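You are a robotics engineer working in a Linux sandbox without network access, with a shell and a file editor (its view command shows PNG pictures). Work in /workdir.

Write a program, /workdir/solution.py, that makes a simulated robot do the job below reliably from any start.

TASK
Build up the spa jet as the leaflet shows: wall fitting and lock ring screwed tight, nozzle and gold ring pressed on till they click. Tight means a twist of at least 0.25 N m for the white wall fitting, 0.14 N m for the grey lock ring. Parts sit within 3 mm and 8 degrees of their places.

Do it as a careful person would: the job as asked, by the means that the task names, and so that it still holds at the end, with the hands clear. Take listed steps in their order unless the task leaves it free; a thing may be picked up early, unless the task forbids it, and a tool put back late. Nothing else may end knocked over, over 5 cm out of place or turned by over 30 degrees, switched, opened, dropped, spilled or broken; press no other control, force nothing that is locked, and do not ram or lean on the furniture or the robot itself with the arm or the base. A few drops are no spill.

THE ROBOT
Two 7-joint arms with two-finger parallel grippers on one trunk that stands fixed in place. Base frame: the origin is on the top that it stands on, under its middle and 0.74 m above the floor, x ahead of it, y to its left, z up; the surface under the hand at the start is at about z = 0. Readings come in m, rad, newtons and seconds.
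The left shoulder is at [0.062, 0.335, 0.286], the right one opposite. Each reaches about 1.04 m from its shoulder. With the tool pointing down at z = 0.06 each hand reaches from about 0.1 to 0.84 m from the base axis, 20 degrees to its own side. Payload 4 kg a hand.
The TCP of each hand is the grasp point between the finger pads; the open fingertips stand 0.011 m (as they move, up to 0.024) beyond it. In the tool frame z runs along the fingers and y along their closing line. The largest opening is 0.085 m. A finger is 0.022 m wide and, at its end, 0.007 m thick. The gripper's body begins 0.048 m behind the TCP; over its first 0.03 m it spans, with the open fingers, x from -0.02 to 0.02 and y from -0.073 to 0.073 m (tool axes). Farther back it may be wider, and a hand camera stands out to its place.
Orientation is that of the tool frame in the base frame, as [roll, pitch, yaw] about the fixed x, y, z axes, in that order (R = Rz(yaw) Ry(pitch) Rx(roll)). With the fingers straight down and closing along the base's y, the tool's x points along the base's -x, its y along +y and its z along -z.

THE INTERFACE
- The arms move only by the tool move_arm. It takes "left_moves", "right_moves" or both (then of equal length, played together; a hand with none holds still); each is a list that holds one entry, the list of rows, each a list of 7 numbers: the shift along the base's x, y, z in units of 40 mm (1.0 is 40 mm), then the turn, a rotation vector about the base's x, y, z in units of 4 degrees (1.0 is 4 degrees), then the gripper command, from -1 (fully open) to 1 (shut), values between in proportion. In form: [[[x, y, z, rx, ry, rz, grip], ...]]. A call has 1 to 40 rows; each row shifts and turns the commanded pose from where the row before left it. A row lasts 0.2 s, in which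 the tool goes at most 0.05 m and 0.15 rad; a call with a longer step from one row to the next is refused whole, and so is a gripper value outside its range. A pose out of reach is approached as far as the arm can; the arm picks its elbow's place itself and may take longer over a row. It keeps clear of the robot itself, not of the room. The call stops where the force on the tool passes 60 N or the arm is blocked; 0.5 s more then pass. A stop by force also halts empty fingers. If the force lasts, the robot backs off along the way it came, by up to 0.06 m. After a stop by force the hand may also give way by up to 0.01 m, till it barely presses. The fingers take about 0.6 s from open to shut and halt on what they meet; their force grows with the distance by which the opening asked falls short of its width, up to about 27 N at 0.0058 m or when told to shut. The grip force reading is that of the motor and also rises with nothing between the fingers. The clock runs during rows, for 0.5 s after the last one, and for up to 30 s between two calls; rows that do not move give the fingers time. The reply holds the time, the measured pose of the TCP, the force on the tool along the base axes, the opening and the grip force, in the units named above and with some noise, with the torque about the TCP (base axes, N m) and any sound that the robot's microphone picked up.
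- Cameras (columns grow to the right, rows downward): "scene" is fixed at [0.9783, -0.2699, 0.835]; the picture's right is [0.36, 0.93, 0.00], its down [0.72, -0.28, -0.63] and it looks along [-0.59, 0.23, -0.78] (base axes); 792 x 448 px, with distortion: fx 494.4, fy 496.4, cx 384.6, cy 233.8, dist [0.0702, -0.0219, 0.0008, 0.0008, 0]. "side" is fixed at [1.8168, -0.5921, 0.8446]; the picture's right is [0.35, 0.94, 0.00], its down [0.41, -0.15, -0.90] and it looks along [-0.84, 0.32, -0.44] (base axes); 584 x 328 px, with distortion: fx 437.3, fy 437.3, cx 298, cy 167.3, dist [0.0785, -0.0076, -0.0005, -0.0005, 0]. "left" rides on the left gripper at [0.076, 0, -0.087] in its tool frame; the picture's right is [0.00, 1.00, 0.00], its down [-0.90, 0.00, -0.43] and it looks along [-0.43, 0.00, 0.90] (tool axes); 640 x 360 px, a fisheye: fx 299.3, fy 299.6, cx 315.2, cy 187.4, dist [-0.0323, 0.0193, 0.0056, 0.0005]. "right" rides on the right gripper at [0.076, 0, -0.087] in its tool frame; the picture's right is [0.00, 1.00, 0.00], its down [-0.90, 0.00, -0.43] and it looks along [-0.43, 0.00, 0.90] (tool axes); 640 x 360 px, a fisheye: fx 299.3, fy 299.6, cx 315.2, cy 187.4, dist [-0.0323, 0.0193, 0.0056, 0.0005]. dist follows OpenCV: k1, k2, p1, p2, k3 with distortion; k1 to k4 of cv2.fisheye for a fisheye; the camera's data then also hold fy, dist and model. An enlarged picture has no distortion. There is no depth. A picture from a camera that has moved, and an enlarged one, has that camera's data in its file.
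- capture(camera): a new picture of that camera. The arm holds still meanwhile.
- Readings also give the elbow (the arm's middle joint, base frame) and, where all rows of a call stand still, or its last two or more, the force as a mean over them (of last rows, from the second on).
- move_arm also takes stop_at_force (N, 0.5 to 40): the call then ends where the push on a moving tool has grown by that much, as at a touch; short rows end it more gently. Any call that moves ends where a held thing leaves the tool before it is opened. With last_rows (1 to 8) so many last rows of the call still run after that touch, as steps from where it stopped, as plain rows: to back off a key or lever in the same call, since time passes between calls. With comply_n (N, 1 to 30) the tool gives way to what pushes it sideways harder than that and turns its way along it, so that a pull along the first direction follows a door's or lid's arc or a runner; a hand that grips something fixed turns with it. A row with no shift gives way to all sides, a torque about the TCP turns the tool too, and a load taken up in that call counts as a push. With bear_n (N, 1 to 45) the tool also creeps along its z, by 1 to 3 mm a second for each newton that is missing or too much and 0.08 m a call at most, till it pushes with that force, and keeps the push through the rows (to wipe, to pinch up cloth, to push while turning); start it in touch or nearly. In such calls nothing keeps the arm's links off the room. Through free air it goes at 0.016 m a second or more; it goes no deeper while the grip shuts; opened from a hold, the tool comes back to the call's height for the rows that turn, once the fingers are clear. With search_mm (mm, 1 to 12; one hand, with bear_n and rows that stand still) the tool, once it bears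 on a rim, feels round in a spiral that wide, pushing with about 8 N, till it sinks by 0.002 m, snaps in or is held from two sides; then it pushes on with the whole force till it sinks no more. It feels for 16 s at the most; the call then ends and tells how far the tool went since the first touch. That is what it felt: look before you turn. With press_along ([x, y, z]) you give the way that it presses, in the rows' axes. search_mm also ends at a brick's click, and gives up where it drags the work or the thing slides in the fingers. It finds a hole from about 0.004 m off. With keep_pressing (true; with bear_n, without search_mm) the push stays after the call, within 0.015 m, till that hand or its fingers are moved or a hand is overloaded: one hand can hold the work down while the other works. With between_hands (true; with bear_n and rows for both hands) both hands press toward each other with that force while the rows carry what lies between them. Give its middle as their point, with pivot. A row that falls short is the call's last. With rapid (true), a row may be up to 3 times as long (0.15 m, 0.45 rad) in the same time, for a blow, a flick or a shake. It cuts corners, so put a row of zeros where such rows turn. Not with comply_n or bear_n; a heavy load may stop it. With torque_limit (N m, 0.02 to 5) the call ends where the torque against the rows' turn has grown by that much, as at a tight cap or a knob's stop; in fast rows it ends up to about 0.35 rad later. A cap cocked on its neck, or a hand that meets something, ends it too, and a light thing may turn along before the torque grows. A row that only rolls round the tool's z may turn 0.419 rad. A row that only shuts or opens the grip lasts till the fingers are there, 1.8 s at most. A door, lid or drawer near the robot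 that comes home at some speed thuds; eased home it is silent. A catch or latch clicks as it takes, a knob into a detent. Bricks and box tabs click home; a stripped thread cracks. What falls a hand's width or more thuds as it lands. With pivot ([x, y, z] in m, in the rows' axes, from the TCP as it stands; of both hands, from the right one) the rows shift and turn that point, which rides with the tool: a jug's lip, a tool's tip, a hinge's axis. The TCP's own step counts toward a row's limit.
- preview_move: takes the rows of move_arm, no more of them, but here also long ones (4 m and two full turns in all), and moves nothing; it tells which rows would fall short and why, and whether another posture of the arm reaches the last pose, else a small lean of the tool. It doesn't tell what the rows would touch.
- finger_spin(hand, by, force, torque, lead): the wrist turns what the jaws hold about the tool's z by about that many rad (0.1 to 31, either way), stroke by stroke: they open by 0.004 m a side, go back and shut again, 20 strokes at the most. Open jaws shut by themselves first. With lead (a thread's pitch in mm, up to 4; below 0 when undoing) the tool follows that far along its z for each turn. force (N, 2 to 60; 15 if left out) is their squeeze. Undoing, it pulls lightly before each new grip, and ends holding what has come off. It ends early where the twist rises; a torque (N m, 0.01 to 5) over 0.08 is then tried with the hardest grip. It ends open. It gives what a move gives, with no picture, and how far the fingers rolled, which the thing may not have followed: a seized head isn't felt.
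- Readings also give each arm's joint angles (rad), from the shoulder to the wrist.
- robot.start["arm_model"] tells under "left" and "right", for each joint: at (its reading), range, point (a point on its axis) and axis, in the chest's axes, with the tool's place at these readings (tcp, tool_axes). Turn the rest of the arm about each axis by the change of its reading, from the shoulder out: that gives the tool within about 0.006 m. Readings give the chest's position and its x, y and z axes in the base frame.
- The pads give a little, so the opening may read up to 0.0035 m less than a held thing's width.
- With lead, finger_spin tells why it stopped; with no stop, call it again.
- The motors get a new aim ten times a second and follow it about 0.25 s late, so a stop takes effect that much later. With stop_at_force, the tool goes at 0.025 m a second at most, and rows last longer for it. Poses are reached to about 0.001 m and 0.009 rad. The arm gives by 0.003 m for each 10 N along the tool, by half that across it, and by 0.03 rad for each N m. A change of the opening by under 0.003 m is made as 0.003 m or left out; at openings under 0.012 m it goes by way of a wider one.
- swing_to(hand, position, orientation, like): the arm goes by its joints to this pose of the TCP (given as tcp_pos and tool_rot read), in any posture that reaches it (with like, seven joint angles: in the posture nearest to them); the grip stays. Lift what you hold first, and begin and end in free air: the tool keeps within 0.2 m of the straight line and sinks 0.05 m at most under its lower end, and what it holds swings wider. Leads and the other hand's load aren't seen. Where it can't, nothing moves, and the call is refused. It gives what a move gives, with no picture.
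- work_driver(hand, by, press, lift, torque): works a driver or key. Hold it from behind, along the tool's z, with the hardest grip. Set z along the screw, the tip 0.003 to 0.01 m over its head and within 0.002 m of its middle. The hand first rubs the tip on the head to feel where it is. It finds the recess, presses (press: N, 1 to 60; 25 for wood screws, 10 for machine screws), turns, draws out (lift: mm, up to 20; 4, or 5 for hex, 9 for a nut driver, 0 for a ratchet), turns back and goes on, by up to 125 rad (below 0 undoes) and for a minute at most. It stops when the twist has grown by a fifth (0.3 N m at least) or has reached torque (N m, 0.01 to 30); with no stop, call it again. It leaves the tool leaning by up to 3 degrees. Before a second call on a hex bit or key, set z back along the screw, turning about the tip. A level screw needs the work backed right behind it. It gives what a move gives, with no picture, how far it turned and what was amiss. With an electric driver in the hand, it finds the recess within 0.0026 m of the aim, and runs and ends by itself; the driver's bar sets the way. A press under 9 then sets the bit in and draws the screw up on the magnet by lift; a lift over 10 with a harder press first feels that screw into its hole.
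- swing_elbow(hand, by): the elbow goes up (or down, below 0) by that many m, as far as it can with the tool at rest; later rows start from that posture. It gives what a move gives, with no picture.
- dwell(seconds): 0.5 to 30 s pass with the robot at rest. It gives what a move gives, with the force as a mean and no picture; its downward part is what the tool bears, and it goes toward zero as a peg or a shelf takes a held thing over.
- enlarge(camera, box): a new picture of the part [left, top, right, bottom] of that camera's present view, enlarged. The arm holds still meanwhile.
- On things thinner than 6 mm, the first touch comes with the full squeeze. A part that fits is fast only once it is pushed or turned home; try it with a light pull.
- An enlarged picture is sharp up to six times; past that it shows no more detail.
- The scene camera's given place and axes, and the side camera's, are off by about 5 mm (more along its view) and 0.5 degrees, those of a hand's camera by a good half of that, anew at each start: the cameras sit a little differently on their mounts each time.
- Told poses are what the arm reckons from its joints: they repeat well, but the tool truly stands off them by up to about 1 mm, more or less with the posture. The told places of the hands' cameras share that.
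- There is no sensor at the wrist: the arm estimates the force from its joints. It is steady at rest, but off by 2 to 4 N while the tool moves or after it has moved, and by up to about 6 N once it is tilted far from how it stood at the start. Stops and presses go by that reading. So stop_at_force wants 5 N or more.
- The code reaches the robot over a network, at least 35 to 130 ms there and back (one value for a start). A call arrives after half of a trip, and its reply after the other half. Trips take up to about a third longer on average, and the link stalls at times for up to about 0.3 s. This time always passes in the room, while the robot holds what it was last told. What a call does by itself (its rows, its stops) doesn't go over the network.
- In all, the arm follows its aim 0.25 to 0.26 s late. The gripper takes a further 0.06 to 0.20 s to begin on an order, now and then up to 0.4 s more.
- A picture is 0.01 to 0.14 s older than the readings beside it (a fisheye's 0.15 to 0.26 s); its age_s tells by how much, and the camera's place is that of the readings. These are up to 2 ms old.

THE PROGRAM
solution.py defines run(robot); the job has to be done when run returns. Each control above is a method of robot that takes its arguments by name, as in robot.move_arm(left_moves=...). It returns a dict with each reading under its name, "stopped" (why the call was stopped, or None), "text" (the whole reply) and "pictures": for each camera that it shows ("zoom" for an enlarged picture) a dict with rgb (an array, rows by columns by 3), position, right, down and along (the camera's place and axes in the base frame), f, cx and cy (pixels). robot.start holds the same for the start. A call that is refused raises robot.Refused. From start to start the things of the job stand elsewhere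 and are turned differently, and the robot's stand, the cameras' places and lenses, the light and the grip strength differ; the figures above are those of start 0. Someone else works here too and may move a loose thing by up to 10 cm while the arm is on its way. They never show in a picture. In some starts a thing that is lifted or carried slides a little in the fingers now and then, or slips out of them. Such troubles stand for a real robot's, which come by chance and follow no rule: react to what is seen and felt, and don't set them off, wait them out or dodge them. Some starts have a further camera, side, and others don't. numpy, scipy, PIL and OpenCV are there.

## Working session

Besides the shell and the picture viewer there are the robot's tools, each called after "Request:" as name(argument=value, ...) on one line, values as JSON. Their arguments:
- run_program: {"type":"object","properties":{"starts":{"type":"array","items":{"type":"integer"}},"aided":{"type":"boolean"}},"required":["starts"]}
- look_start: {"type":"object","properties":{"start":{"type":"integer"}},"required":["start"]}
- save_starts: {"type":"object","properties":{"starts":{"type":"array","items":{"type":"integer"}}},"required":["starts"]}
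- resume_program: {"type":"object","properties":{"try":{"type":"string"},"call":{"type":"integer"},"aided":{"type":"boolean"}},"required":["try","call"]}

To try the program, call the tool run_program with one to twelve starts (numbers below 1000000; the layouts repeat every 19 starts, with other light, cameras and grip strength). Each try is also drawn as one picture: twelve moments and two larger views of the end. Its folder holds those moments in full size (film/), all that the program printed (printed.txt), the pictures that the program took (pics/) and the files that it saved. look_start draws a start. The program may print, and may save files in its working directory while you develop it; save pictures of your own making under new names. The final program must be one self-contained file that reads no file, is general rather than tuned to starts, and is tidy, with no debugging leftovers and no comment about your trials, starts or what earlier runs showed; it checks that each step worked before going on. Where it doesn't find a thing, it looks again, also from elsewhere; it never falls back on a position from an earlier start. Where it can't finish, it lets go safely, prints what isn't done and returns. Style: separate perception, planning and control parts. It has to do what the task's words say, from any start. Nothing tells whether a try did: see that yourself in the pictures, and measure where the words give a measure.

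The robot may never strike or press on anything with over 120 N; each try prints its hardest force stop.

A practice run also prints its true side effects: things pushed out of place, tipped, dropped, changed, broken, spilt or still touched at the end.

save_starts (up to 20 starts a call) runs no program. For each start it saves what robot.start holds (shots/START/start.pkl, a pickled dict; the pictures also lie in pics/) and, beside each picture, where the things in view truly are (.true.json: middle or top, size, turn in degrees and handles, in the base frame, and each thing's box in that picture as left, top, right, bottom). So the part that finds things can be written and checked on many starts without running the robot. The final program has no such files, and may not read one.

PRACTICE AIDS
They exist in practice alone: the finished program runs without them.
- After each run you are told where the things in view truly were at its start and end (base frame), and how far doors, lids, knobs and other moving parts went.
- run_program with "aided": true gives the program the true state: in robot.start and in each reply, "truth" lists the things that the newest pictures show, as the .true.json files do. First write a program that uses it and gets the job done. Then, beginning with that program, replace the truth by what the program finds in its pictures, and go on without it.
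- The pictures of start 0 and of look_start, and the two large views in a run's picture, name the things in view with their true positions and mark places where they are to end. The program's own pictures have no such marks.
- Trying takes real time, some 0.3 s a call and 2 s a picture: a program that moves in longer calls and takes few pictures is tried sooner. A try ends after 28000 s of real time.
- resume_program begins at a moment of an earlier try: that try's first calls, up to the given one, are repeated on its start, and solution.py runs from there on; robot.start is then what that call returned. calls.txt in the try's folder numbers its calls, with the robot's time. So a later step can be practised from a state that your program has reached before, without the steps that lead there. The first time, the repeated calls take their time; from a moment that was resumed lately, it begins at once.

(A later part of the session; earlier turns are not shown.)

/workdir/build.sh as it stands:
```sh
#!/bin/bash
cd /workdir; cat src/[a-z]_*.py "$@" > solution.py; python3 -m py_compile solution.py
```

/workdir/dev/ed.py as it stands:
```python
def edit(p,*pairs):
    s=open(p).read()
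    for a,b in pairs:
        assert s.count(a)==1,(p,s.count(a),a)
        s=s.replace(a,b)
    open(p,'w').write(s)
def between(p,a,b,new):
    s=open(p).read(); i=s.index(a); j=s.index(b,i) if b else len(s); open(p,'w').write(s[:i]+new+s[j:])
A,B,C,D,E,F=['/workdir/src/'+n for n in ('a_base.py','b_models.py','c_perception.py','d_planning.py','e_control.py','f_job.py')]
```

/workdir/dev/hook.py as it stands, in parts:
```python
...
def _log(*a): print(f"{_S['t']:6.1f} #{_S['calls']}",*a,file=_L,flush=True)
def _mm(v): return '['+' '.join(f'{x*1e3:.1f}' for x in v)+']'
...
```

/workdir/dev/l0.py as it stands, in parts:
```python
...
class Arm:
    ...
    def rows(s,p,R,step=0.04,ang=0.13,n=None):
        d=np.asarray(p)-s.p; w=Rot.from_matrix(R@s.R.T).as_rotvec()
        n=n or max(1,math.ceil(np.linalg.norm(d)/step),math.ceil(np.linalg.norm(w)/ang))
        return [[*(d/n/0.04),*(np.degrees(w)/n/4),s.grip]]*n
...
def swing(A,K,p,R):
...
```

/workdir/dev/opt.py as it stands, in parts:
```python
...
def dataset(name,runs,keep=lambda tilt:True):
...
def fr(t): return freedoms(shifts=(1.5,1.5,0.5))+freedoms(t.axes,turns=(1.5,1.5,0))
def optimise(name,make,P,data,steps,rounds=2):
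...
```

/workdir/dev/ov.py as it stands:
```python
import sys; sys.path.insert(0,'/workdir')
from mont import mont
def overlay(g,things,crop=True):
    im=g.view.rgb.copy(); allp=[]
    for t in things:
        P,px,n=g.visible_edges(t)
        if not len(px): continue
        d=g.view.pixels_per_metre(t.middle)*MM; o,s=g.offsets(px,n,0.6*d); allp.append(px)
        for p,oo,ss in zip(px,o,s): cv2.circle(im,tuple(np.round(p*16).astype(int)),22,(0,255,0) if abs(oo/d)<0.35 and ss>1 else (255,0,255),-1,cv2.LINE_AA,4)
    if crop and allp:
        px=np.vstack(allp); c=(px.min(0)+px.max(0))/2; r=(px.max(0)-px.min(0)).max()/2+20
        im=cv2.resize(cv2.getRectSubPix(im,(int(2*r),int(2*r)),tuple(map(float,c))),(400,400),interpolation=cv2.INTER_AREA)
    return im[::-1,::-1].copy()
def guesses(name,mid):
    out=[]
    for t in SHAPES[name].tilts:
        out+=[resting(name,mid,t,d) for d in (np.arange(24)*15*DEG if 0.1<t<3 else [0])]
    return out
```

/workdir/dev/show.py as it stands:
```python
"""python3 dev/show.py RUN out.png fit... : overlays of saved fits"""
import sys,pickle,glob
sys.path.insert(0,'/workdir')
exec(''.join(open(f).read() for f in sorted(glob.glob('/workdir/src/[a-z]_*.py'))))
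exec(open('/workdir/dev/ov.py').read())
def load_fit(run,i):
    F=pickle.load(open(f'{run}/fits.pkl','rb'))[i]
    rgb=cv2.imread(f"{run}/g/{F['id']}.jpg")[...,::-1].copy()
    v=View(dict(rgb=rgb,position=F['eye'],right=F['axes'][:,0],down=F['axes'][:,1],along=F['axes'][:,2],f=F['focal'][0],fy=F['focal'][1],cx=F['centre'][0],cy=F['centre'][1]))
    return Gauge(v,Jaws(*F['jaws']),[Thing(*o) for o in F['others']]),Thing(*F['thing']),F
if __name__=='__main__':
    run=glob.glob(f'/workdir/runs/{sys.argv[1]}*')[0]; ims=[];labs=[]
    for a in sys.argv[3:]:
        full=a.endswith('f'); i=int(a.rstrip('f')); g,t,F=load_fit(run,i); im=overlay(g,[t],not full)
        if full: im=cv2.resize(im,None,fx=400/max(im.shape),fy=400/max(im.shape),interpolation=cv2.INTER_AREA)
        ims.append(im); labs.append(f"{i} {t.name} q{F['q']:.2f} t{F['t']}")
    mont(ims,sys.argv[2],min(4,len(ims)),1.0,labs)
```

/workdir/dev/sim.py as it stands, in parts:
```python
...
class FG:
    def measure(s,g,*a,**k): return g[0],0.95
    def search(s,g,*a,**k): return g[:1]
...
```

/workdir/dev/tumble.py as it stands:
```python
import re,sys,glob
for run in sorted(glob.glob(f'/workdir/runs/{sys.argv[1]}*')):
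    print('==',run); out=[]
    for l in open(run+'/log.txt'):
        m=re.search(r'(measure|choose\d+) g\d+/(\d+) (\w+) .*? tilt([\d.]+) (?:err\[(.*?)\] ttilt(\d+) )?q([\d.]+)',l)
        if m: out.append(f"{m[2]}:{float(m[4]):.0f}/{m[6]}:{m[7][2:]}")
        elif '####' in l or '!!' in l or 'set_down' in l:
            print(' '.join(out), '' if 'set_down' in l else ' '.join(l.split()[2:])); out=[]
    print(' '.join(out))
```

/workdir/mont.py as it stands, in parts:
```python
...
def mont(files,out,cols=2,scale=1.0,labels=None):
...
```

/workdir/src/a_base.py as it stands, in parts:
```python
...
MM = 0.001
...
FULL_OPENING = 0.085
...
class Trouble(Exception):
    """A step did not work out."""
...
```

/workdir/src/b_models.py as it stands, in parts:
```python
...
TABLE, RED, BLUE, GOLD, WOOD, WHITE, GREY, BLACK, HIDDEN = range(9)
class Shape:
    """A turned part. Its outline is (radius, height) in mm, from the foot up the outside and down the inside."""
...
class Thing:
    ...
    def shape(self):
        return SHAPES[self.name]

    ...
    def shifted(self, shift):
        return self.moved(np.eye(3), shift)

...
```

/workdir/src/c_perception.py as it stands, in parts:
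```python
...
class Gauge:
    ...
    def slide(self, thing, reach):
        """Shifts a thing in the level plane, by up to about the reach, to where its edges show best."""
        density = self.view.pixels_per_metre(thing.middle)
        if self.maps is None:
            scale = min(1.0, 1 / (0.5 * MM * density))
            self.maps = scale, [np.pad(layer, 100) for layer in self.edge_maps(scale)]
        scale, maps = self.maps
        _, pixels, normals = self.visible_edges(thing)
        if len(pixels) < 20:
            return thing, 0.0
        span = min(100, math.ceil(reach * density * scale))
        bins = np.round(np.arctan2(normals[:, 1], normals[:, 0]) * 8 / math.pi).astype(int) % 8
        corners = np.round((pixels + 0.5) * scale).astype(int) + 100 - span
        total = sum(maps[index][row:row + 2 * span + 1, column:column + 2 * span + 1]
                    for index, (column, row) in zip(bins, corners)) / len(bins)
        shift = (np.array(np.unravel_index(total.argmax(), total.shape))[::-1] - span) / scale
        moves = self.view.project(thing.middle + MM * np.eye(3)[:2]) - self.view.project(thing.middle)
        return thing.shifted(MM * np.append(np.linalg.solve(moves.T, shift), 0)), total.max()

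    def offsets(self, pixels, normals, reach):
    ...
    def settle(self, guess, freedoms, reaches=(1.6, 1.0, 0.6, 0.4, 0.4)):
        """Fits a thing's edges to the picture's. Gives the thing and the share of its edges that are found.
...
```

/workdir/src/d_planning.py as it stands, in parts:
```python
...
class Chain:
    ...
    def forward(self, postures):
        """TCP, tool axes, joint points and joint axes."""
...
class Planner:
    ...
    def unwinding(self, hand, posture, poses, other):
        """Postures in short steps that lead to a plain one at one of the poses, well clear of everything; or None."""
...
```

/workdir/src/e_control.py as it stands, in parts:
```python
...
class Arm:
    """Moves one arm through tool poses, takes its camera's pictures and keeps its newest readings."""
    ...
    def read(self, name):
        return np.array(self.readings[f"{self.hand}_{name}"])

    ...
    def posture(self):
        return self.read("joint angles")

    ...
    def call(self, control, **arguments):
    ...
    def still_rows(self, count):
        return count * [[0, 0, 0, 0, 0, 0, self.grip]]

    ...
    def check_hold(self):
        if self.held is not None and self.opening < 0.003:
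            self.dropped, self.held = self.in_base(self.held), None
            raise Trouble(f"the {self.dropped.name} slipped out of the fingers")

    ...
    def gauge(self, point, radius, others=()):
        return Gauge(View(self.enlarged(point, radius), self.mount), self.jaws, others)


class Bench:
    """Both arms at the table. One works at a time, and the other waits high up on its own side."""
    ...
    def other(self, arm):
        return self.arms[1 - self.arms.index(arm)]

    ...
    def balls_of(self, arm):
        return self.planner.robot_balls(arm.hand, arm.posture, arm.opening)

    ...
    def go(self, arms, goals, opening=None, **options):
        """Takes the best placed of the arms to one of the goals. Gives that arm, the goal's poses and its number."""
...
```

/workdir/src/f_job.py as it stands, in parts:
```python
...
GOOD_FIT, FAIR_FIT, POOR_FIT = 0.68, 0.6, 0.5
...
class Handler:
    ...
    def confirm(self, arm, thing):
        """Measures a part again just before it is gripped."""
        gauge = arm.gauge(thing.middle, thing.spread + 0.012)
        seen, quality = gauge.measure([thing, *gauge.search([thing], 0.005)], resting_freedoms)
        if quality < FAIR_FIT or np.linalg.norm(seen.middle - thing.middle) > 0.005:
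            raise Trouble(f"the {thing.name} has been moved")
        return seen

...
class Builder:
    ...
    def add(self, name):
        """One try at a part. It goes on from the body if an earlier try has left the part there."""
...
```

```bash
cd /workdir && cat > /tmp/p4.py <<'EOF'
exec(open('/workdir/dev/ed.py').read())
between(E,'    def unwind(self, arm, poses):','    def go(self','''    def swing(self, arm, posture):
        """Swings an arm to the tool pose of a posture. Tells whether the robot has taken that very posture."""
        position, axes = (value[0] for value in self.planner.chains[arm.hand].forward(posture)[:2])
        stopped = arm.call("swing_to", hand=arm.hand, position=position.tolist(), like=posture.tolist(),
                           orientation=Rotation.from_matrix(axes).as_euler("xyz").tolist())["stopped"]
        if stopped:
            raise Trouble(stopped)
        return np.abs(arm.posture - posture).max() < 0.5

    def unwind(self, arm, poses):
        """Swings an arm into a plain posture at one of the poses. Tells whether it got there.

        The steps are short, so that the robot has little reason to pick a way of its own.
        """
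        for _ in range(3):
            steps = self.planner.unwinding(arm.hand, arm.posture, poses, self.balls_of(self.other(arm)))
            if steps is None:
                break
            if all(self.swing(arm, posture) for posture in steps):
                return True
        return False

''')
EOF
python3 /tmp/p4.py; ./build.sh dev/hook.py dev/e11.py
```

```text
(no output)
```

Request:
run_program(starts=[0,4,13,6], aided=true)

```text
start 0: the program ran to its end; ended at 420 s after 270 calls; force stops 0; side effects: none; picture: runs/038_start0/film.png
truly, at the start (base frame, m): black gasket middle [0.157, -0.121, 0.011], turned 10.0 degrees; red ball seat middle [0.501, -0.16, 0.009], turned -139.0 degrees; silver eyeball middle [0.382, -0.119, 0.021], turned 43.0 degrees; blue nozzle middle [0.396, 0.126, 0.009], turned -115.0 degrees; white wall fitting middle [0.156, 0.074, 0.018], turned -98.0 degrees; grey lock ring middle [0.631, 0.025, 0.015], turned 102.0 degrees; gold face ring middle [0.726, -0.006, 0.009], turned 83.0 degrees; spa jet leaflet middle [0.498, 0.283, 0.133], turned 6.0 degrees; jet parts block middle [0.26, -0.016, 0.008], turned 0.0 degrees
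truly, at the end (base frame, m): black gasket middle [0.157, -0.121, 0.011], turned 10.0 degrees; red ball seat middle [0.501, -0.16, 0.009], turned -139.0 degrees; silver eyeball middle [0.382, -0.119, 0.021], turned 43.0 degrees; blue nozzle middle [0.44, 0.096, 0.017], turned 158.0 degrees; white wall fitting middle [0.156, 0.074, 0.018], turned -98.0 degrees; grey lock ring middle [0.631, 0.025, 0.015], turned 102.0 degrees; gold face ring middle [0.565, -0.279, 0.009], turned -100.0 degrees
Not done: nozzle, gasket, fitting, seat, eyeball, lock, gold

start 4: the program ran to its end; ended at 604 s after 413 calls; force stops 0; side effects: none; picture: runs/038_start4/film.png
truly, at the start (base frame, m): black gasket middle [0.26, -0.188, 0.011], turned -26.0 degrees; red ball seat middle [0.871, -0.02, 0.009], turned 150.0 degrees; silver eyeball middle [0.395, -0.14, 0.021], turned 23.0 degrees; blue nozzle middle [0.582, -0.131, 0.009], turned -120.0 degrees; white wall fitting middle [0.213, 0.089, 0.018], turned -62.0 degrees; grey lock ring middle [0.699, -0.035, 0.015], turned 65.0 degrees; gold face ring middle [0.665, -0.149, 0.009], turned -166.0 degrees; spa jet leaflet middle [0.512, 0.264, 0.133], turned 9.0 degrees; jet parts block middle [0.31, -0.016, 0.008], turned 0.0 degrees; gasket rest middle [0.26, -0.188, 0.004], turned -26.0 degrees
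truly, at the end (base frame, m): black gasket middle [0.26, -0.188, 0.011], turned -26.0 degrees; red ball seat middle [0.479, -0.235, 0.009], turned -45.0 degrees; silver eyeball middle [0.404, -0.16, 0.021], turned 39.0 degrees; blue nozzle middle [0.582, -0.131, 0.009], turned -120.0 degrees; white wall fitting middle [0.213, 0.089, 0.018], turned -62.0 degrees; grey lock ring middle [0.58, -0.285, 0.015], turned 136.0 degrees; gold face ring middle [0.665, -0.149, 0.009], turned -166.0 degrees
Not done: nozzle, gasket, fitting, seat, eyeball, lock, gold

start 13: the program ran to its end; ended at 370 s after 231 calls; force stops 0; side effects: none; picture: runs/038_start13/film.png
truly, at the start (base frame, m): black gasket middle [0.248, 0.278, 0.011], turned -91.0 degrees; red ball seat middle [0.375, -0.39, 0.009], turned -44.0 degrees; silver eyeball middle [0.214, 0.08, 0.021], turned 15.0 degrees; blue nozzle middle [0.441, -0.09, 0.009], turned 139.0 degrees; white wall fitting middle [0.465, 0.229, 0.018], turned -148.0 degrees; grey lock ring middle [0.363, -0.264, 0.015], turned -6.0 degrees; gold face ring middle [0.253, -0.214, 0.009], turned -117.0 degrees; spa jet leaflet middle [0.619, -0.053, 0.133], turned -91.0 degrees; gasket rest middle [0.248, 0.278, 0.004], turned -91.0 degrees; jet parts block middle [0.334, 0.14, 0.008], turned -90.0 degrees
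truly, at the end (base frame, m): black gasket middle [0.248, 0.278, 0.011], turned -91.0 degrees; red ball seat middle [0.375, -0.39, 0.009], turned -44.0 degrees; silver eyeball middle [0.214, 0.08, 0.021], turned 15.0 degrees; blue nozzle middle [0.18, -0.161, 0.017], turned 22.0 degrees; white wall fitting middle [0.465, 0.229, 0.018], turned -148.0 degrees; grey lock ring middle [0.363, -0.264, 0.015], turned -6.0 degrees; gold face ring middle [0.516, -0.36, 0.009], turned -78.0 degrees
Setback: the gold has been moved
Setback: the gold has been moved
Setback: the gold has been moved
Setback: the gold has been moved
fail gold the gold has been moved
Setback: the gold has been moved
Setback: the gold has been moved
Setback: the gold has been moved
fail gold the gold has been moved
Not done: nozzle, gasket, fitting, seat, eyeball, lock, gold

start 6: the program ran to its end; ended at 670 s after 417 calls; force stops 0; side effects: none; picture: runs/038_start6/film.png
truly, at the start (base frame, m): black gasket middle [0.293, 0.298, 0.011], turned -114.0 degrees; red ball seat middle [0.376, -0.085, 0.009], turned -76.0 degrees; silver eyeball middle [0.154, 0.29, 0.021], turned 2.0 degrees; blue nozzle middle [0.383, -0.015, 0.009], turned -141.0 degrees; white wall fitting middle [0.394, 0.097, 0.018], turned 153.0 degrees; grey lock ring middle [0.166, -0.004, 0.015], turned 144.0 degrees; gold face ring middle [0.252, -0.339, 0.009], turned 2.0 degrees; spa jet leaflet middle [0.585, 0.031, 0.133], turned -79.0 degrees; gasket rest middle [0.293, 0.298, 0.004], turned -114.0 degrees; jet parts block middle [0.284, 0.19, 0.008], turned -90.0 degrees
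truly, at the end (base frame, m): black gasket middle [0.293, 0.298, 0.011], turned -114.0 degrees; red ball seat middle [0.449, -0.284, 0.009], turned 89.0 degrees; silver eyeball middle [0.45, -0.409, 0.021], turned 179.0 degrees; blue nozzle middle [0.383, -0.015, 0.009], turned -141.0 degrees; white wall fitting middle [0.394, 0.097, 0.018], turned 153.0 degrees; grey lock ring middle [0.475, 0.339, 0.015], turned -75.0 degrees; gold face ring middle [0.252, -0.339, 0.009], turned 2.0 degrees
Not done: nozzle, gasket, fitting, seat, eyeball, lock, gold
```

```bash
cd /workdir && python3 dev/tumble.py 038 | cut -c1-200
```

```text
== /workdir/runs/038_start0
 ######## tip gold 90
8:0/0:92 9:0/0:86 10:0/0:79 11:0/0:90 12:90/90:82 
 ######## tip gold 180
13:180/180:84 ######## right gold
14:180/180:82 15:180/180:78 16:180/180:69 17:179/179:74 18:58/58:71 
19:0/0:92 20:0/0:94 21:0/0:90 22:0/0:89 23:0/0:90 
 ######## tip gold 90
24:0/0:93 25:0/0:87 26:0/0:93 27:0/0:90 28:90/90:88 
 ######## tip gold 180
29:180/180:84 ######## right gold
30:180/180:84 31:180/180:78 32:180/180:68 33:180/180:71 34:58/58:71 
35:0/0:92 36:0/0:95 37:0/0:89 38:0/0:91 39:0/0:90 
 ######## tip nozzle 180
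40:92/90:87 41:90/90:95 42:90/90:94 43:90/90:94 44:90/89:94 
 ######## right nozzle
45:98/98:90 46:100/98:84 47:100/98:89 48:100/98:86 49:1/3:91 
50:0/0:78 51:8/0:75 52:0/0:80 53:0/0:84 54:1/1:83 55:1/1:83 

== /workdir/runs/038_start13
 ######## tip gold 90
8:0/0:93 9:0/0:24 !! confirm Trouble the gold has been moved
10:0/0:92 11:0/0:93 12:0/0:95 13:0/0:89 14:90/90:90 
 ######## tip gold 180
15:180/180:86 ######## right gold
16:180/180:82 17:180/180:73 18:180/180:64 !! confirm Trouble the gold has been moved
19:180/180:83 20:180/180:72 21:180/180:65 !! confirm Trouble the gold has been moved
22:180/180:84 23:180/180:72 24:180/180:65 !! confirm Trouble the gold has been moved
 ######## tip gold 90
25:180/180:83 ######## tip gold 180
26:180/180:82 ######## right gold
27:180/180:83 28:180/180:75 29:180/180:66 !! confirm Trouble the gold has been moved
30:180/180:85 31:180/180:73 32:180/180:65 !! confirm Trouble the gold has been moved
33:180/180:81 34:180/180:73 35:180/180:66 !! confirm Trouble the gold has been moved
 ######## tip nozzle 180
36:90/90:93 37:90/90:96 38:91/90:95 39:91/90:95 40:90/89:93 
 ######## right nozzle
41:91/90:93 42:89/90:82 43:89/90:87 44:90/91:94 45:2/1:61 46:8/1:78 
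47:0/0:84 48:0/0:89 49:0/0:88 50:1/1:88 51:1/1:91 

== /workdir/runs/038_start4
 ######## tip seat 90
8:0/0:97 9:0/0:99 10:0/0:96 11:0/0:98 12:90/90:48 13:85/90:60 14:91/90:93 
 ######## tip seat 180
15:90/90:90 16:90/90:96 17:90/90:99 18:92/90:96 19:180/178:98 
 ######## right seat
20:180/180:90 21:180/180:98 22:180/180:99 23:180/180:98 24:90/90:99 
25:90/90:95 26:90/90:95 27:90/90:94 28:90/90:92 29:0/1:93 
30:0/0:98 31:0/0:99 32:0/0:99 33:0/0:99 34:0/1:99 
 ######## tip lock 90
35:0/0:90 36:0/0:93 37:0/0:92 38:2/0:95 39:88/92:81 40:88/92:82 
 ######## tip lock 180
41:90/90:86 42:90/90:92 43:90/90:98 44:89/90:97 45:180/179:99 
 ######## right lock
46:180/None:69 47:150/None:48 48:180/None:80 49:180/None:67 50:180/180:69 51:90/90:67 
52:90/90:86 53:90/90:86 54:91/90:88 55:91/90:90 56:0/1:96 
57:0/0:88 58:0/0:90 59:0/0:88 60:0/0:88 61:0/0:85 
 ######## tip eyeball 103
62:0/0:95 63:0/0:97 64:0/0:95 65:1/1:93 66:103/103:90 
 ######## tip eyeball 180
67:104/103:88 68:105/103:88 69:104/103:84 70:104/103:83 71:180/179:88 
 ######## right eyeball
72:180/180:87 73:180/180:95 74:180/180:90 75:180/180:92 76:103/103:82 77:103/103:81 
78:105/103:90 79:102/103:93 80:102/103:85 81:102/103:85 82:0/1:97 
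83:0/0:93 84:0/0:96 85:0/0:96 86:1/1:87 87:1/1:86 

== /workdir/runs/038_start6
 ######## tip seat 90
8:0/0:98 9:0/0:94 10:0/0:97 11:0/0:97 12:90/90:91 
 ######## tip seat 180
13:90/90:93 14:90/90:97 15:90/90:98 16:91/89:93 17:178/177:97 
 ######## right seat
18:180/180:91 19:180/180:98 20:180/180:99 21:180/180:98 22:90/90:99 
23:90/90:93 24:90/90:98 25:88/90:94 26:87/90:94 27:0/2:92 
28:0/0:98 29:0/0:99 30:0/0:98 31:0/0:95 32:0/0:96 
 ######## tip lock 90
33:0/0:83 34:0/0:93 35:0/0:91 36:0/0:94 37:91/90:84 38:91/90:84 
 ######## tip lock 180
39:90/90:83 40:90/90:74 41:90/90:72 42:90/90:70 43:180/172:43 44:180/172:45 45:172/172:76 
 ######## right lock
46:180/None:68 47:172/None:53 48:180/None:74 49:180/None:72 50:179/180:74 51:87/91:49 52:95/91:56 
53:89/90:84 54:90/90:87 55:90/90:85 56:90/90:85 57:1/1:60 58:2/1:77 
59:0/0:88 60:0/0:89 61:0/0:88 62:0/0:89 63:1/0:85 
 ######## tip eyeball 103
64:0/0:95 65:0/0:94 66:0/0:93 67:1/1:94 68:104/107:39 69:114/107:68 70:108/107:85 
 ######## tip eyeball 180
71:104/103:89 72:105/103:84 73:104/103:80 74:104/103:84 75:180/180:88 
 ######## right eyeball
76:180/180:90 77:180/180:94 78:180/180:90 79:180/180:88 80:101/105:61 81:101/105:65 82:105/105:65 
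83:105/104:77 84:105/104:76 85:103/104:84 86:103/104:87 87:103/104:82 88:0/0:89 
89:0/0:92 90:0/0:92 91:0/0:95 92:1/1:90 93:1/1:86 
```

```bash
cd /workdir && grep -E "g[0-9]+/(16|17|18|19) " runs/038_start13/log.txt | cut -c1-150; python3 dev/show.py 038_start13 v/a.png 16 17f 18f 18;  python3 dev/show.py 038_start4 v/b.png 46 48 49 51; python3 -c "
import cv2,numpy as np
a=cv2.imread('v/a.png');b=cv2.imread('v/b.png');w=max(a.shape[1],b.shape[1]);cv2.imwrite('v/a.png',np.vstack([np.pad(x,((0,0),(0,w-x.shape[1]),(0,0))) for x in (a,b)]))"
```

```text
 161.6 #73    measure g17/16 gold foot[516.1 -360.8 17.5] tilt180.0 err[0.1 -0.8 -0.4] ttilt180 q0.82
 166.8 #76    measure g18/17 gold foot[515.7 -359.1 16.9] tilt180.0 err[-0.3 0.9 -1.0] ttilt180 q0.73
 169.9 #79    measure g19/18 gold foot[510.5 -344.1 17.4] tilt180.0 err[-5.5 15.9 -0.5] ttilt180 q0.64
 176.7 #85    measure g20/19 gold foot[516.1 -360.6 17.5] tilt180.0 err[0.1 -0.6 -0.4] ttilt180 q0.83
```

View /workdir/v/a.png

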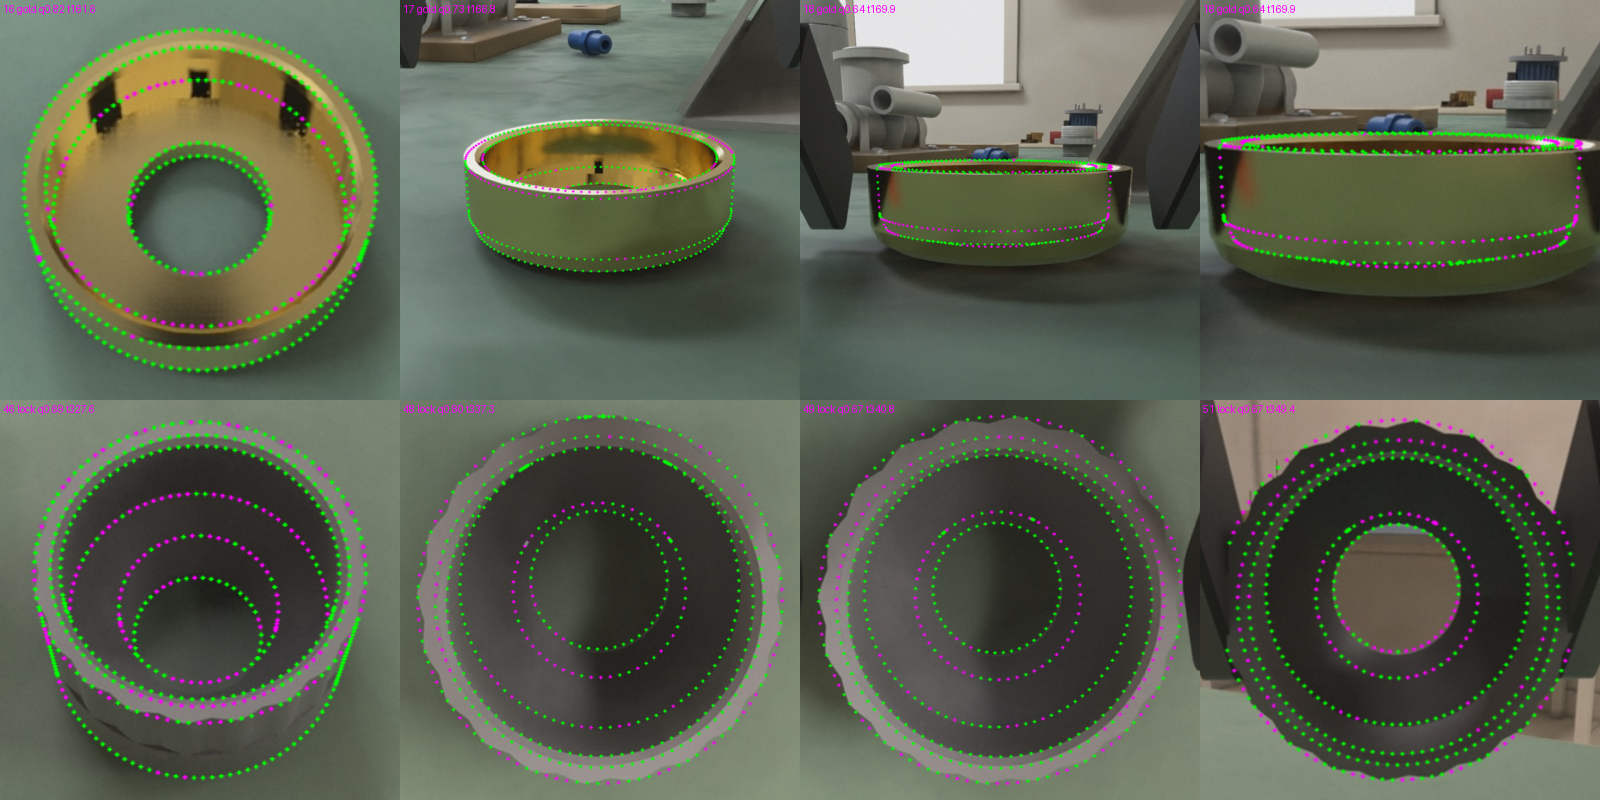

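```bash
cd /workdir && cat > /tmp/o1.py <<'EOF'
exec(open('/workdir/dev/opt.py').read())
data=dataset('gold',['038_start0','038_start13'])+dataset('gold',['036_start0'],lambda t:t>100)
for i in (18,21,24):
    g,t,F=load_fit('/workdir/runs/038_start13',i); data.append((g,load_fit('/workdir/runs/038_start13',i-2)[1],180))
print(len(data))
def make(rb,Rf,R,hs,r2,h2,r3,H,ri,hi,hb,rw,hw,rib): return [(rb,0),(Rf,0),(R,hs),(r2,h2),(r3,H),(ri,hi),(rib,hb),(rw,hb),(rw,hw)]
P=optimise('gold',make,dict(rb=25.6,Rf=28.9,R=28.9,hs=11.8,r2=27.6,h2=14.8,r3=15,H=17.8,ri=12.4,hi=16.5,hb=11.3,rw=24.6,hw=1.2,rib=12.4),data,0.4,3)
print(make(**P))
EOF
python3 /tmp/o1.py; python3 dev/big.py 2>&1 | head -3; cat dev/big.py | head -20
```

```text
115
start {0: (np.float64(0.9), np.float64(0.82)), 55: (np.float64(0.74), np.float64(0.68)), 90: (np.float64(0.87), np.float64(0.82)), 180: (np.float64(0.73), np.float64(0.68))}
{'rb': 25.6, 'Rf': 28.9, 'R': 28.9, 'hs': 11.8, 'r2': 27.6, 'h2': 14.8, 'r3': 15, 'H': 17.8, 'ri': 12.4, 'hi': 16.5, 'hb': 11.3, 'rw': 24.2, 'hw': 1.2, 'rib': 12.4} {0: (np.float64(0.9), np.float64(0.82)), 55: (np.float64(0.8), np.float64(0.79)), 90: (np.float64(0.87), np.float64(0.82)), 180: (np.float64(0.76), np.float64(0.65))}
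{'rb': 25.6, 'Rf': 28.9, 'R': 28.7, 'hs': 12.0, 'r2': 27.6, 'h2': 14.8, 'r3': 15, 'H': 17.8, 'ri': 12.4, 'hi': 16.5, 'hb': 11.3, 'rw': 24.2, 'hw': 1.2, 'rib': 12.4} {0: (np.float64(0.91), np.float64(0.85)), 55: (np.float64(0.83), np.float64(0.83)), 90: (np.float64(0.91), np.float64(0.9)), 180: (np.float64(0.76), np.float64(0.68))}
{'rb': 25.6, 'Rf': 28.9, 'R': 28.7, 'hs': 12.0, 'r2': 27.6, 'h2': 14.8, 'r3': 15, 'H': 17.8, 'ri': 12.4, 'hi': 16.5, 'hb': 11.3, 'rw': 24.2, 'hw': 1.2, 'rib': 12.4} {0: (np.float64(0.91), np.float64(0.85)), 55: (np.float64(0.83), np.float64(0.82)), 90: (np.float64(0.91), np.float64(0.9)), 180: (np.float64(0.76), np.float64(0.69))}
[(25.6, 0), (28.9, 0), (28.7, 12.0), (27.6, 14.8), (15, 17.8), (12.4, 16.5), (12.4, 11.3), (24.2, 11.3), (24.2, 1.2)]
Traceback (most recent call last):
  File "/workdir/dev/big.py", line 3, in <module>
    run=glob.glob(f'/workdir/runs/{sys.argv[1]}*')[0]; ims=[]
"""python3 dev/big.py RUN out fit... : plain and overlaid, large"""
exec(open('/workdir/dev/show.py').read().split("if __na"+"me__")[0])
run=glob.glob(f'/workdir/runs/{sys.argv[1]}*')[0]; ims=[]
for a in sys.argv[3:]:
    g,t,F=load_fit(run,int(a)); c=g.view.project(t.middle); r=int(g.view.pixels_per_metre(t.middle)*(t.spread+0.006))
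    for im in (g.view.rgb,overlay(g,[t],False)[::-1,::-1].copy()):
        ims.append(cv2.resize(cv2.getRectSubPix(im,(2*r,2*r),tuple(map(float,c))),(700,700),interpolation=cv2.INTER_CUBIC)[::-1,::-1].copy())
mont(ims,sys.argv[2],2,1.0,['']*len(ims))
```

```bash
cd /workdir && cat > /tmp/p5.py <<'EOF'
exec(open('/workdir/dev/ed.py').read())
between(B,'    "lock": Shape(','}\nFLANGE','''    "lock": Shape([(22.4, 0), (24.8, 0), (25, 29.5), (11, 29.5), (21, 16.8), (21, 1)], (GREY,), (0, 180, 90)),
    "gold": Shape([(25.6, 0), (28.9, 0), (28.7, 12), (27.6, 14.8), (15, 17.8), (12.4, 16.5), (12.4, 11.3), (24.2, 11.3),
                   (24.2, 1.2)], (GOLD,), (0, 180, 90)),
''')
EOF
python3 /tmp/p5.py; cat > /tmp/o2.py <<'EOF'
exec(open('/workdir/dev/opt.py').read())
ims=[]
for run,i in (('038_start0',14),('038_start0',16),('038_start13',17),('038_start0',18),('038_start4',46),('038_start4',49),('038_start6',45),('038_start6',51)):
    g,t,F=load_fit('/workdir/runs/'+run,i); s,q=g.settle(t,fr(t)); ims.append((overlay(g,[s],True),f'{i} {q:.2f}'))
mont([a for a,b in ims],'v/a.png',4,1.0,[b for a,b in ims])
EOF
python3 /tmp/o2.py
```

```text
(no output)
```

View /workdir/v/a.png

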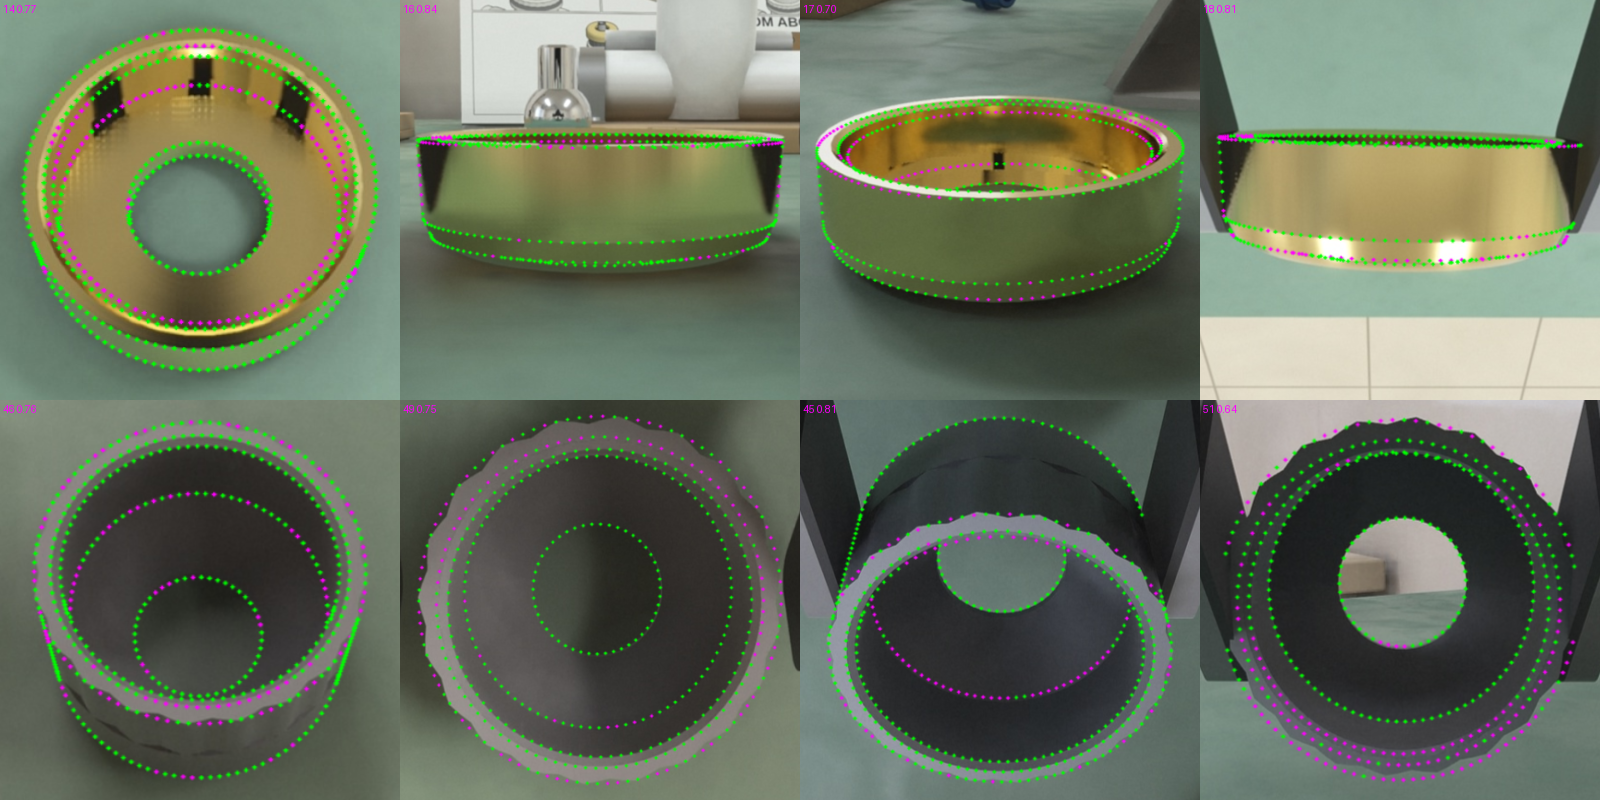

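```bash
cd /workdir && python3 - <<'EOF'
import json
for t in json.load(open('/workdir/shots/0/pics/000_scene.true.json')) if 0 else []: pass
import pickle
st=pickle.load(open('/workdir/shots/0/start.pkl','rb'))
import glob
f=glob.glob('/workdir/shots/0/**/*scene.true.json',recursive=True)[0]
d=json.load(open(f)); d=d if isinstance(d,list) else d.get('things',d)
print([(t['name'],t.get('size')) for t in d])
EOF
cat > /tmp/o1.py <<'EOF'
exec(open('/workdir/dev/opt.py').read())
data=dataset('gold',['038_start0','038_start13'])+dataset('gold',['036_start0'],lambda t:t>100)[::3]
data=[(g,t.shifted(-0.0006*t.axis) if tl>30 else t,tl) for g,t,tl in data]
def make(rb,Rf,R,hs,r2,h2,r3,H,ri,hi,hb,rw,rib,d): return [(rb,0),(Rf,0),(R,hs+d),(r2,h2+d),(r3,H+d),(ri,hi+d),(rib,hb+d),(rw,hb+d)]
P=optimise('gold',make,dict(d=0.6,rb=25.3,Rf=28.9,R=28.7,hs=12,r2=27.6,h2=14.8,r3=15,H=17.8,ri=12.4,hi=16.5,hb=11.3,rw=25,rib=12.4),data,0.4,3)
print(make(**P))
EOF
cat > /tmp/o3.py <<'EOF'
exec(open('/workdir/dev/opt.py').read())
data=dataset('lock',['038_start*'])+dataset('lock',['036_start6'],lambda t:t>30)
for r in ('4','6'):
  for i in (46,48,49): data.append((*load_fit('/workdir/runs/038_start'+r,i)[:2],180))
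def make(R,Rf,H,rt,hs,rb,rc,hc,rs): return [(rc,0),(Rf,0),(R,H),(rt,H),(rs,hs),(rb,hc)]
P=optimise('lock',make,dict(R=25,Rf=24.6,H=29.5,rt=11,hs=16.8,rb=21,rc=22.4,hc=1,rs=21),data,0.4,3)
print(make(**P))
EOF
(python3 /tmp/o1.py > /tmp/o1.txt &  python3 /tmp/o3.py > /tmp/o3.txt; wait); cat /tmp/o1.txt /tmp/o3.txt | sed 's/np.float64//g; s/{.*} {/{/'
```

```text
[('black gasket', [0.058, 0.058, 0.005]), ('red ball seat', [0.032, 0.032, 0.018]), ('silver eyeball', [0.025, 0.025, 0.042]), ('blue nozzle', [0.017, 0.017, 0.034]), ('white wall fitting', [0.057, 0.057, 0.035]), ('grey lock ring', [0.05, 0.05, 0.029]), ('gold face ring', [0.058, 0.058, 0.018]), ('spa jet leaflet', [0.42, 0.193, 0.265]), ('jet parts block', [0.06, 0.14, 0.015])]
start {0: ((0.91), (0.79)), 55: ((0.82), (0.75)), 90: ((0.88), (0.82)), 180: ((0.82), (0.77))}
{0: ((0.96), (0.91)), 55: ((0.85), (0.83)), 90: ((0.9), (0.89)), 180: ((0.85), (0.74))}
{0: ((0.96), (0.9)), 55: ((0.83), (0.81)), 90: ((0.92), (0.91)), 180: ((0.88), (0.72))}
{0: ((0.96), (0.91)), 55: ((0.84), (0.81)), 90: ((0.91), (0.91)), 180: ((0.89), (0.75))}
[(25.1, 0), (28.5, 0), (28.3, 11.7), (27.2, 14.9), (14.8, 17.900000000000002), (12.4, 16.6), (12.4, 11.4), (25.1, 11.4)]
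start {0: ((0.91), (0.83)), 90: ((0.82), (0.5)), 180: ((0.81), (0.74))}
{0: ((0.93), (0.85)), 90: ((0.87), (0.58)), 180: ((0.86), (0.78))}
{0: ((0.92), (0.86)), 90: ((0.89), (0.8)), 180: ((0.88), (0.81))}
{0: ((0.93), (0.86)), 90: ((0.89), (0.8)), 180: ((0.88), (0.81))}
[(22.2, 0), (24.8, 0), (25, 29.2), (11, 29.2), (21, 15.6), (21.2, 0.6)]
```

```bash
cd /workdir && cat > /tmp/p5.py <<'EOF'
exec(open('/workdir/dev/ed.py').read())
between(B,'    "lock": Shape(','}\nFLANGE','''    "lock": Shape([(22.2, 0), (24.8, 0), (25, 29.2), (11, 29.2), (21, 15.6), (21.2, 0.6)], (GREY,), (0, 180, 90)),
    "gold": Shape([(25.5, 0), (28.9, 0), (28.75, 11.9), (27.6, 15.1), (15, 18.2), (12.6, 16.9), (12.6, 11.6), (25.5, 11.6)],
                  (GOLD,), (0, 180, 90)),
''')
edit(C,('''        return thing.shifted(MM * np.append(np.linalg.solve(moves.T, shift), 0)), total.max()
''','''        shift = MM * np.linalg.solve(moves.T, shift)
        return thing.shifted(np.append(shift, 0) / max(1, np.linalg.norm(shift) / (2 * reach))), total.max()
'''))
edit(F,('''        seen, quality = gauge.measure([thing, *gauge.search([thing], 0.005)], resting_freedoms)
        if quality < FAIR_FIT or np.linalg.norm(seen.middle - thing.middle) > 0.005:
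''','''        guesses = [guess for guess in [thing, *gauge.search([thing], 0.005)] if np.linalg.norm(guess.foot - thing.foot) < 0.005]
        seen, quality = gauge.measure(guesses, resting_freedoms)
        if quality < FAIR_FIT:
'''))
EOF
python3 /tmp/p5.py
cat > dev/e12.py <<'EOF'


# experiment: let each part go once at a random moment of a carry, to exercise the recovery
_rng=[None]; _done=set()
_follow0=Bench.follow; _send0=Arm.send
def _follow(self,arm,route):
    if _rng[0] is None: _rng[0]=np.random.default_rng(int(abs(self.scene.body[0])*1e7) if self.scene.body is not None else 0) if arm.held is not None else None
    arm._drop=arm.held is not None and arm.held.name not in _done and _rng[0].random()<0.75
    try: return _follow0(self,arm,route)
    finally: arm._drop=False
def _send(self,rows,**o):
    if getattr(self,'_drop',False) and len(rows)>5:
        self._drop=False; _done.add(self.held.name); k=int(_rng[0].integers(1,len(rows)-2)); rows=[list(r) for r in rows[:k+3]]
        for r in rows[k:]: r[6]=float(np.clip(1-2*(self.opening+0.012)/FULL_OPENING,-1,1))
        _send0(self,rows,**o); _log('#### DROP',self.held.name,_mm(self.position),'body',_mm(self.scene.body[:2]))
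        r=_send0(self,self.still_rows(1)); _send0(self,self.still_rows(1)); self.check_hold(); raise Trouble('kept')
    return _send0(self,rows,**o)
Bench.follow=_follow; Arm.send=_send
EOF
./build.sh dev/hook.py dev/e12.py
```

```text
(no output)
```

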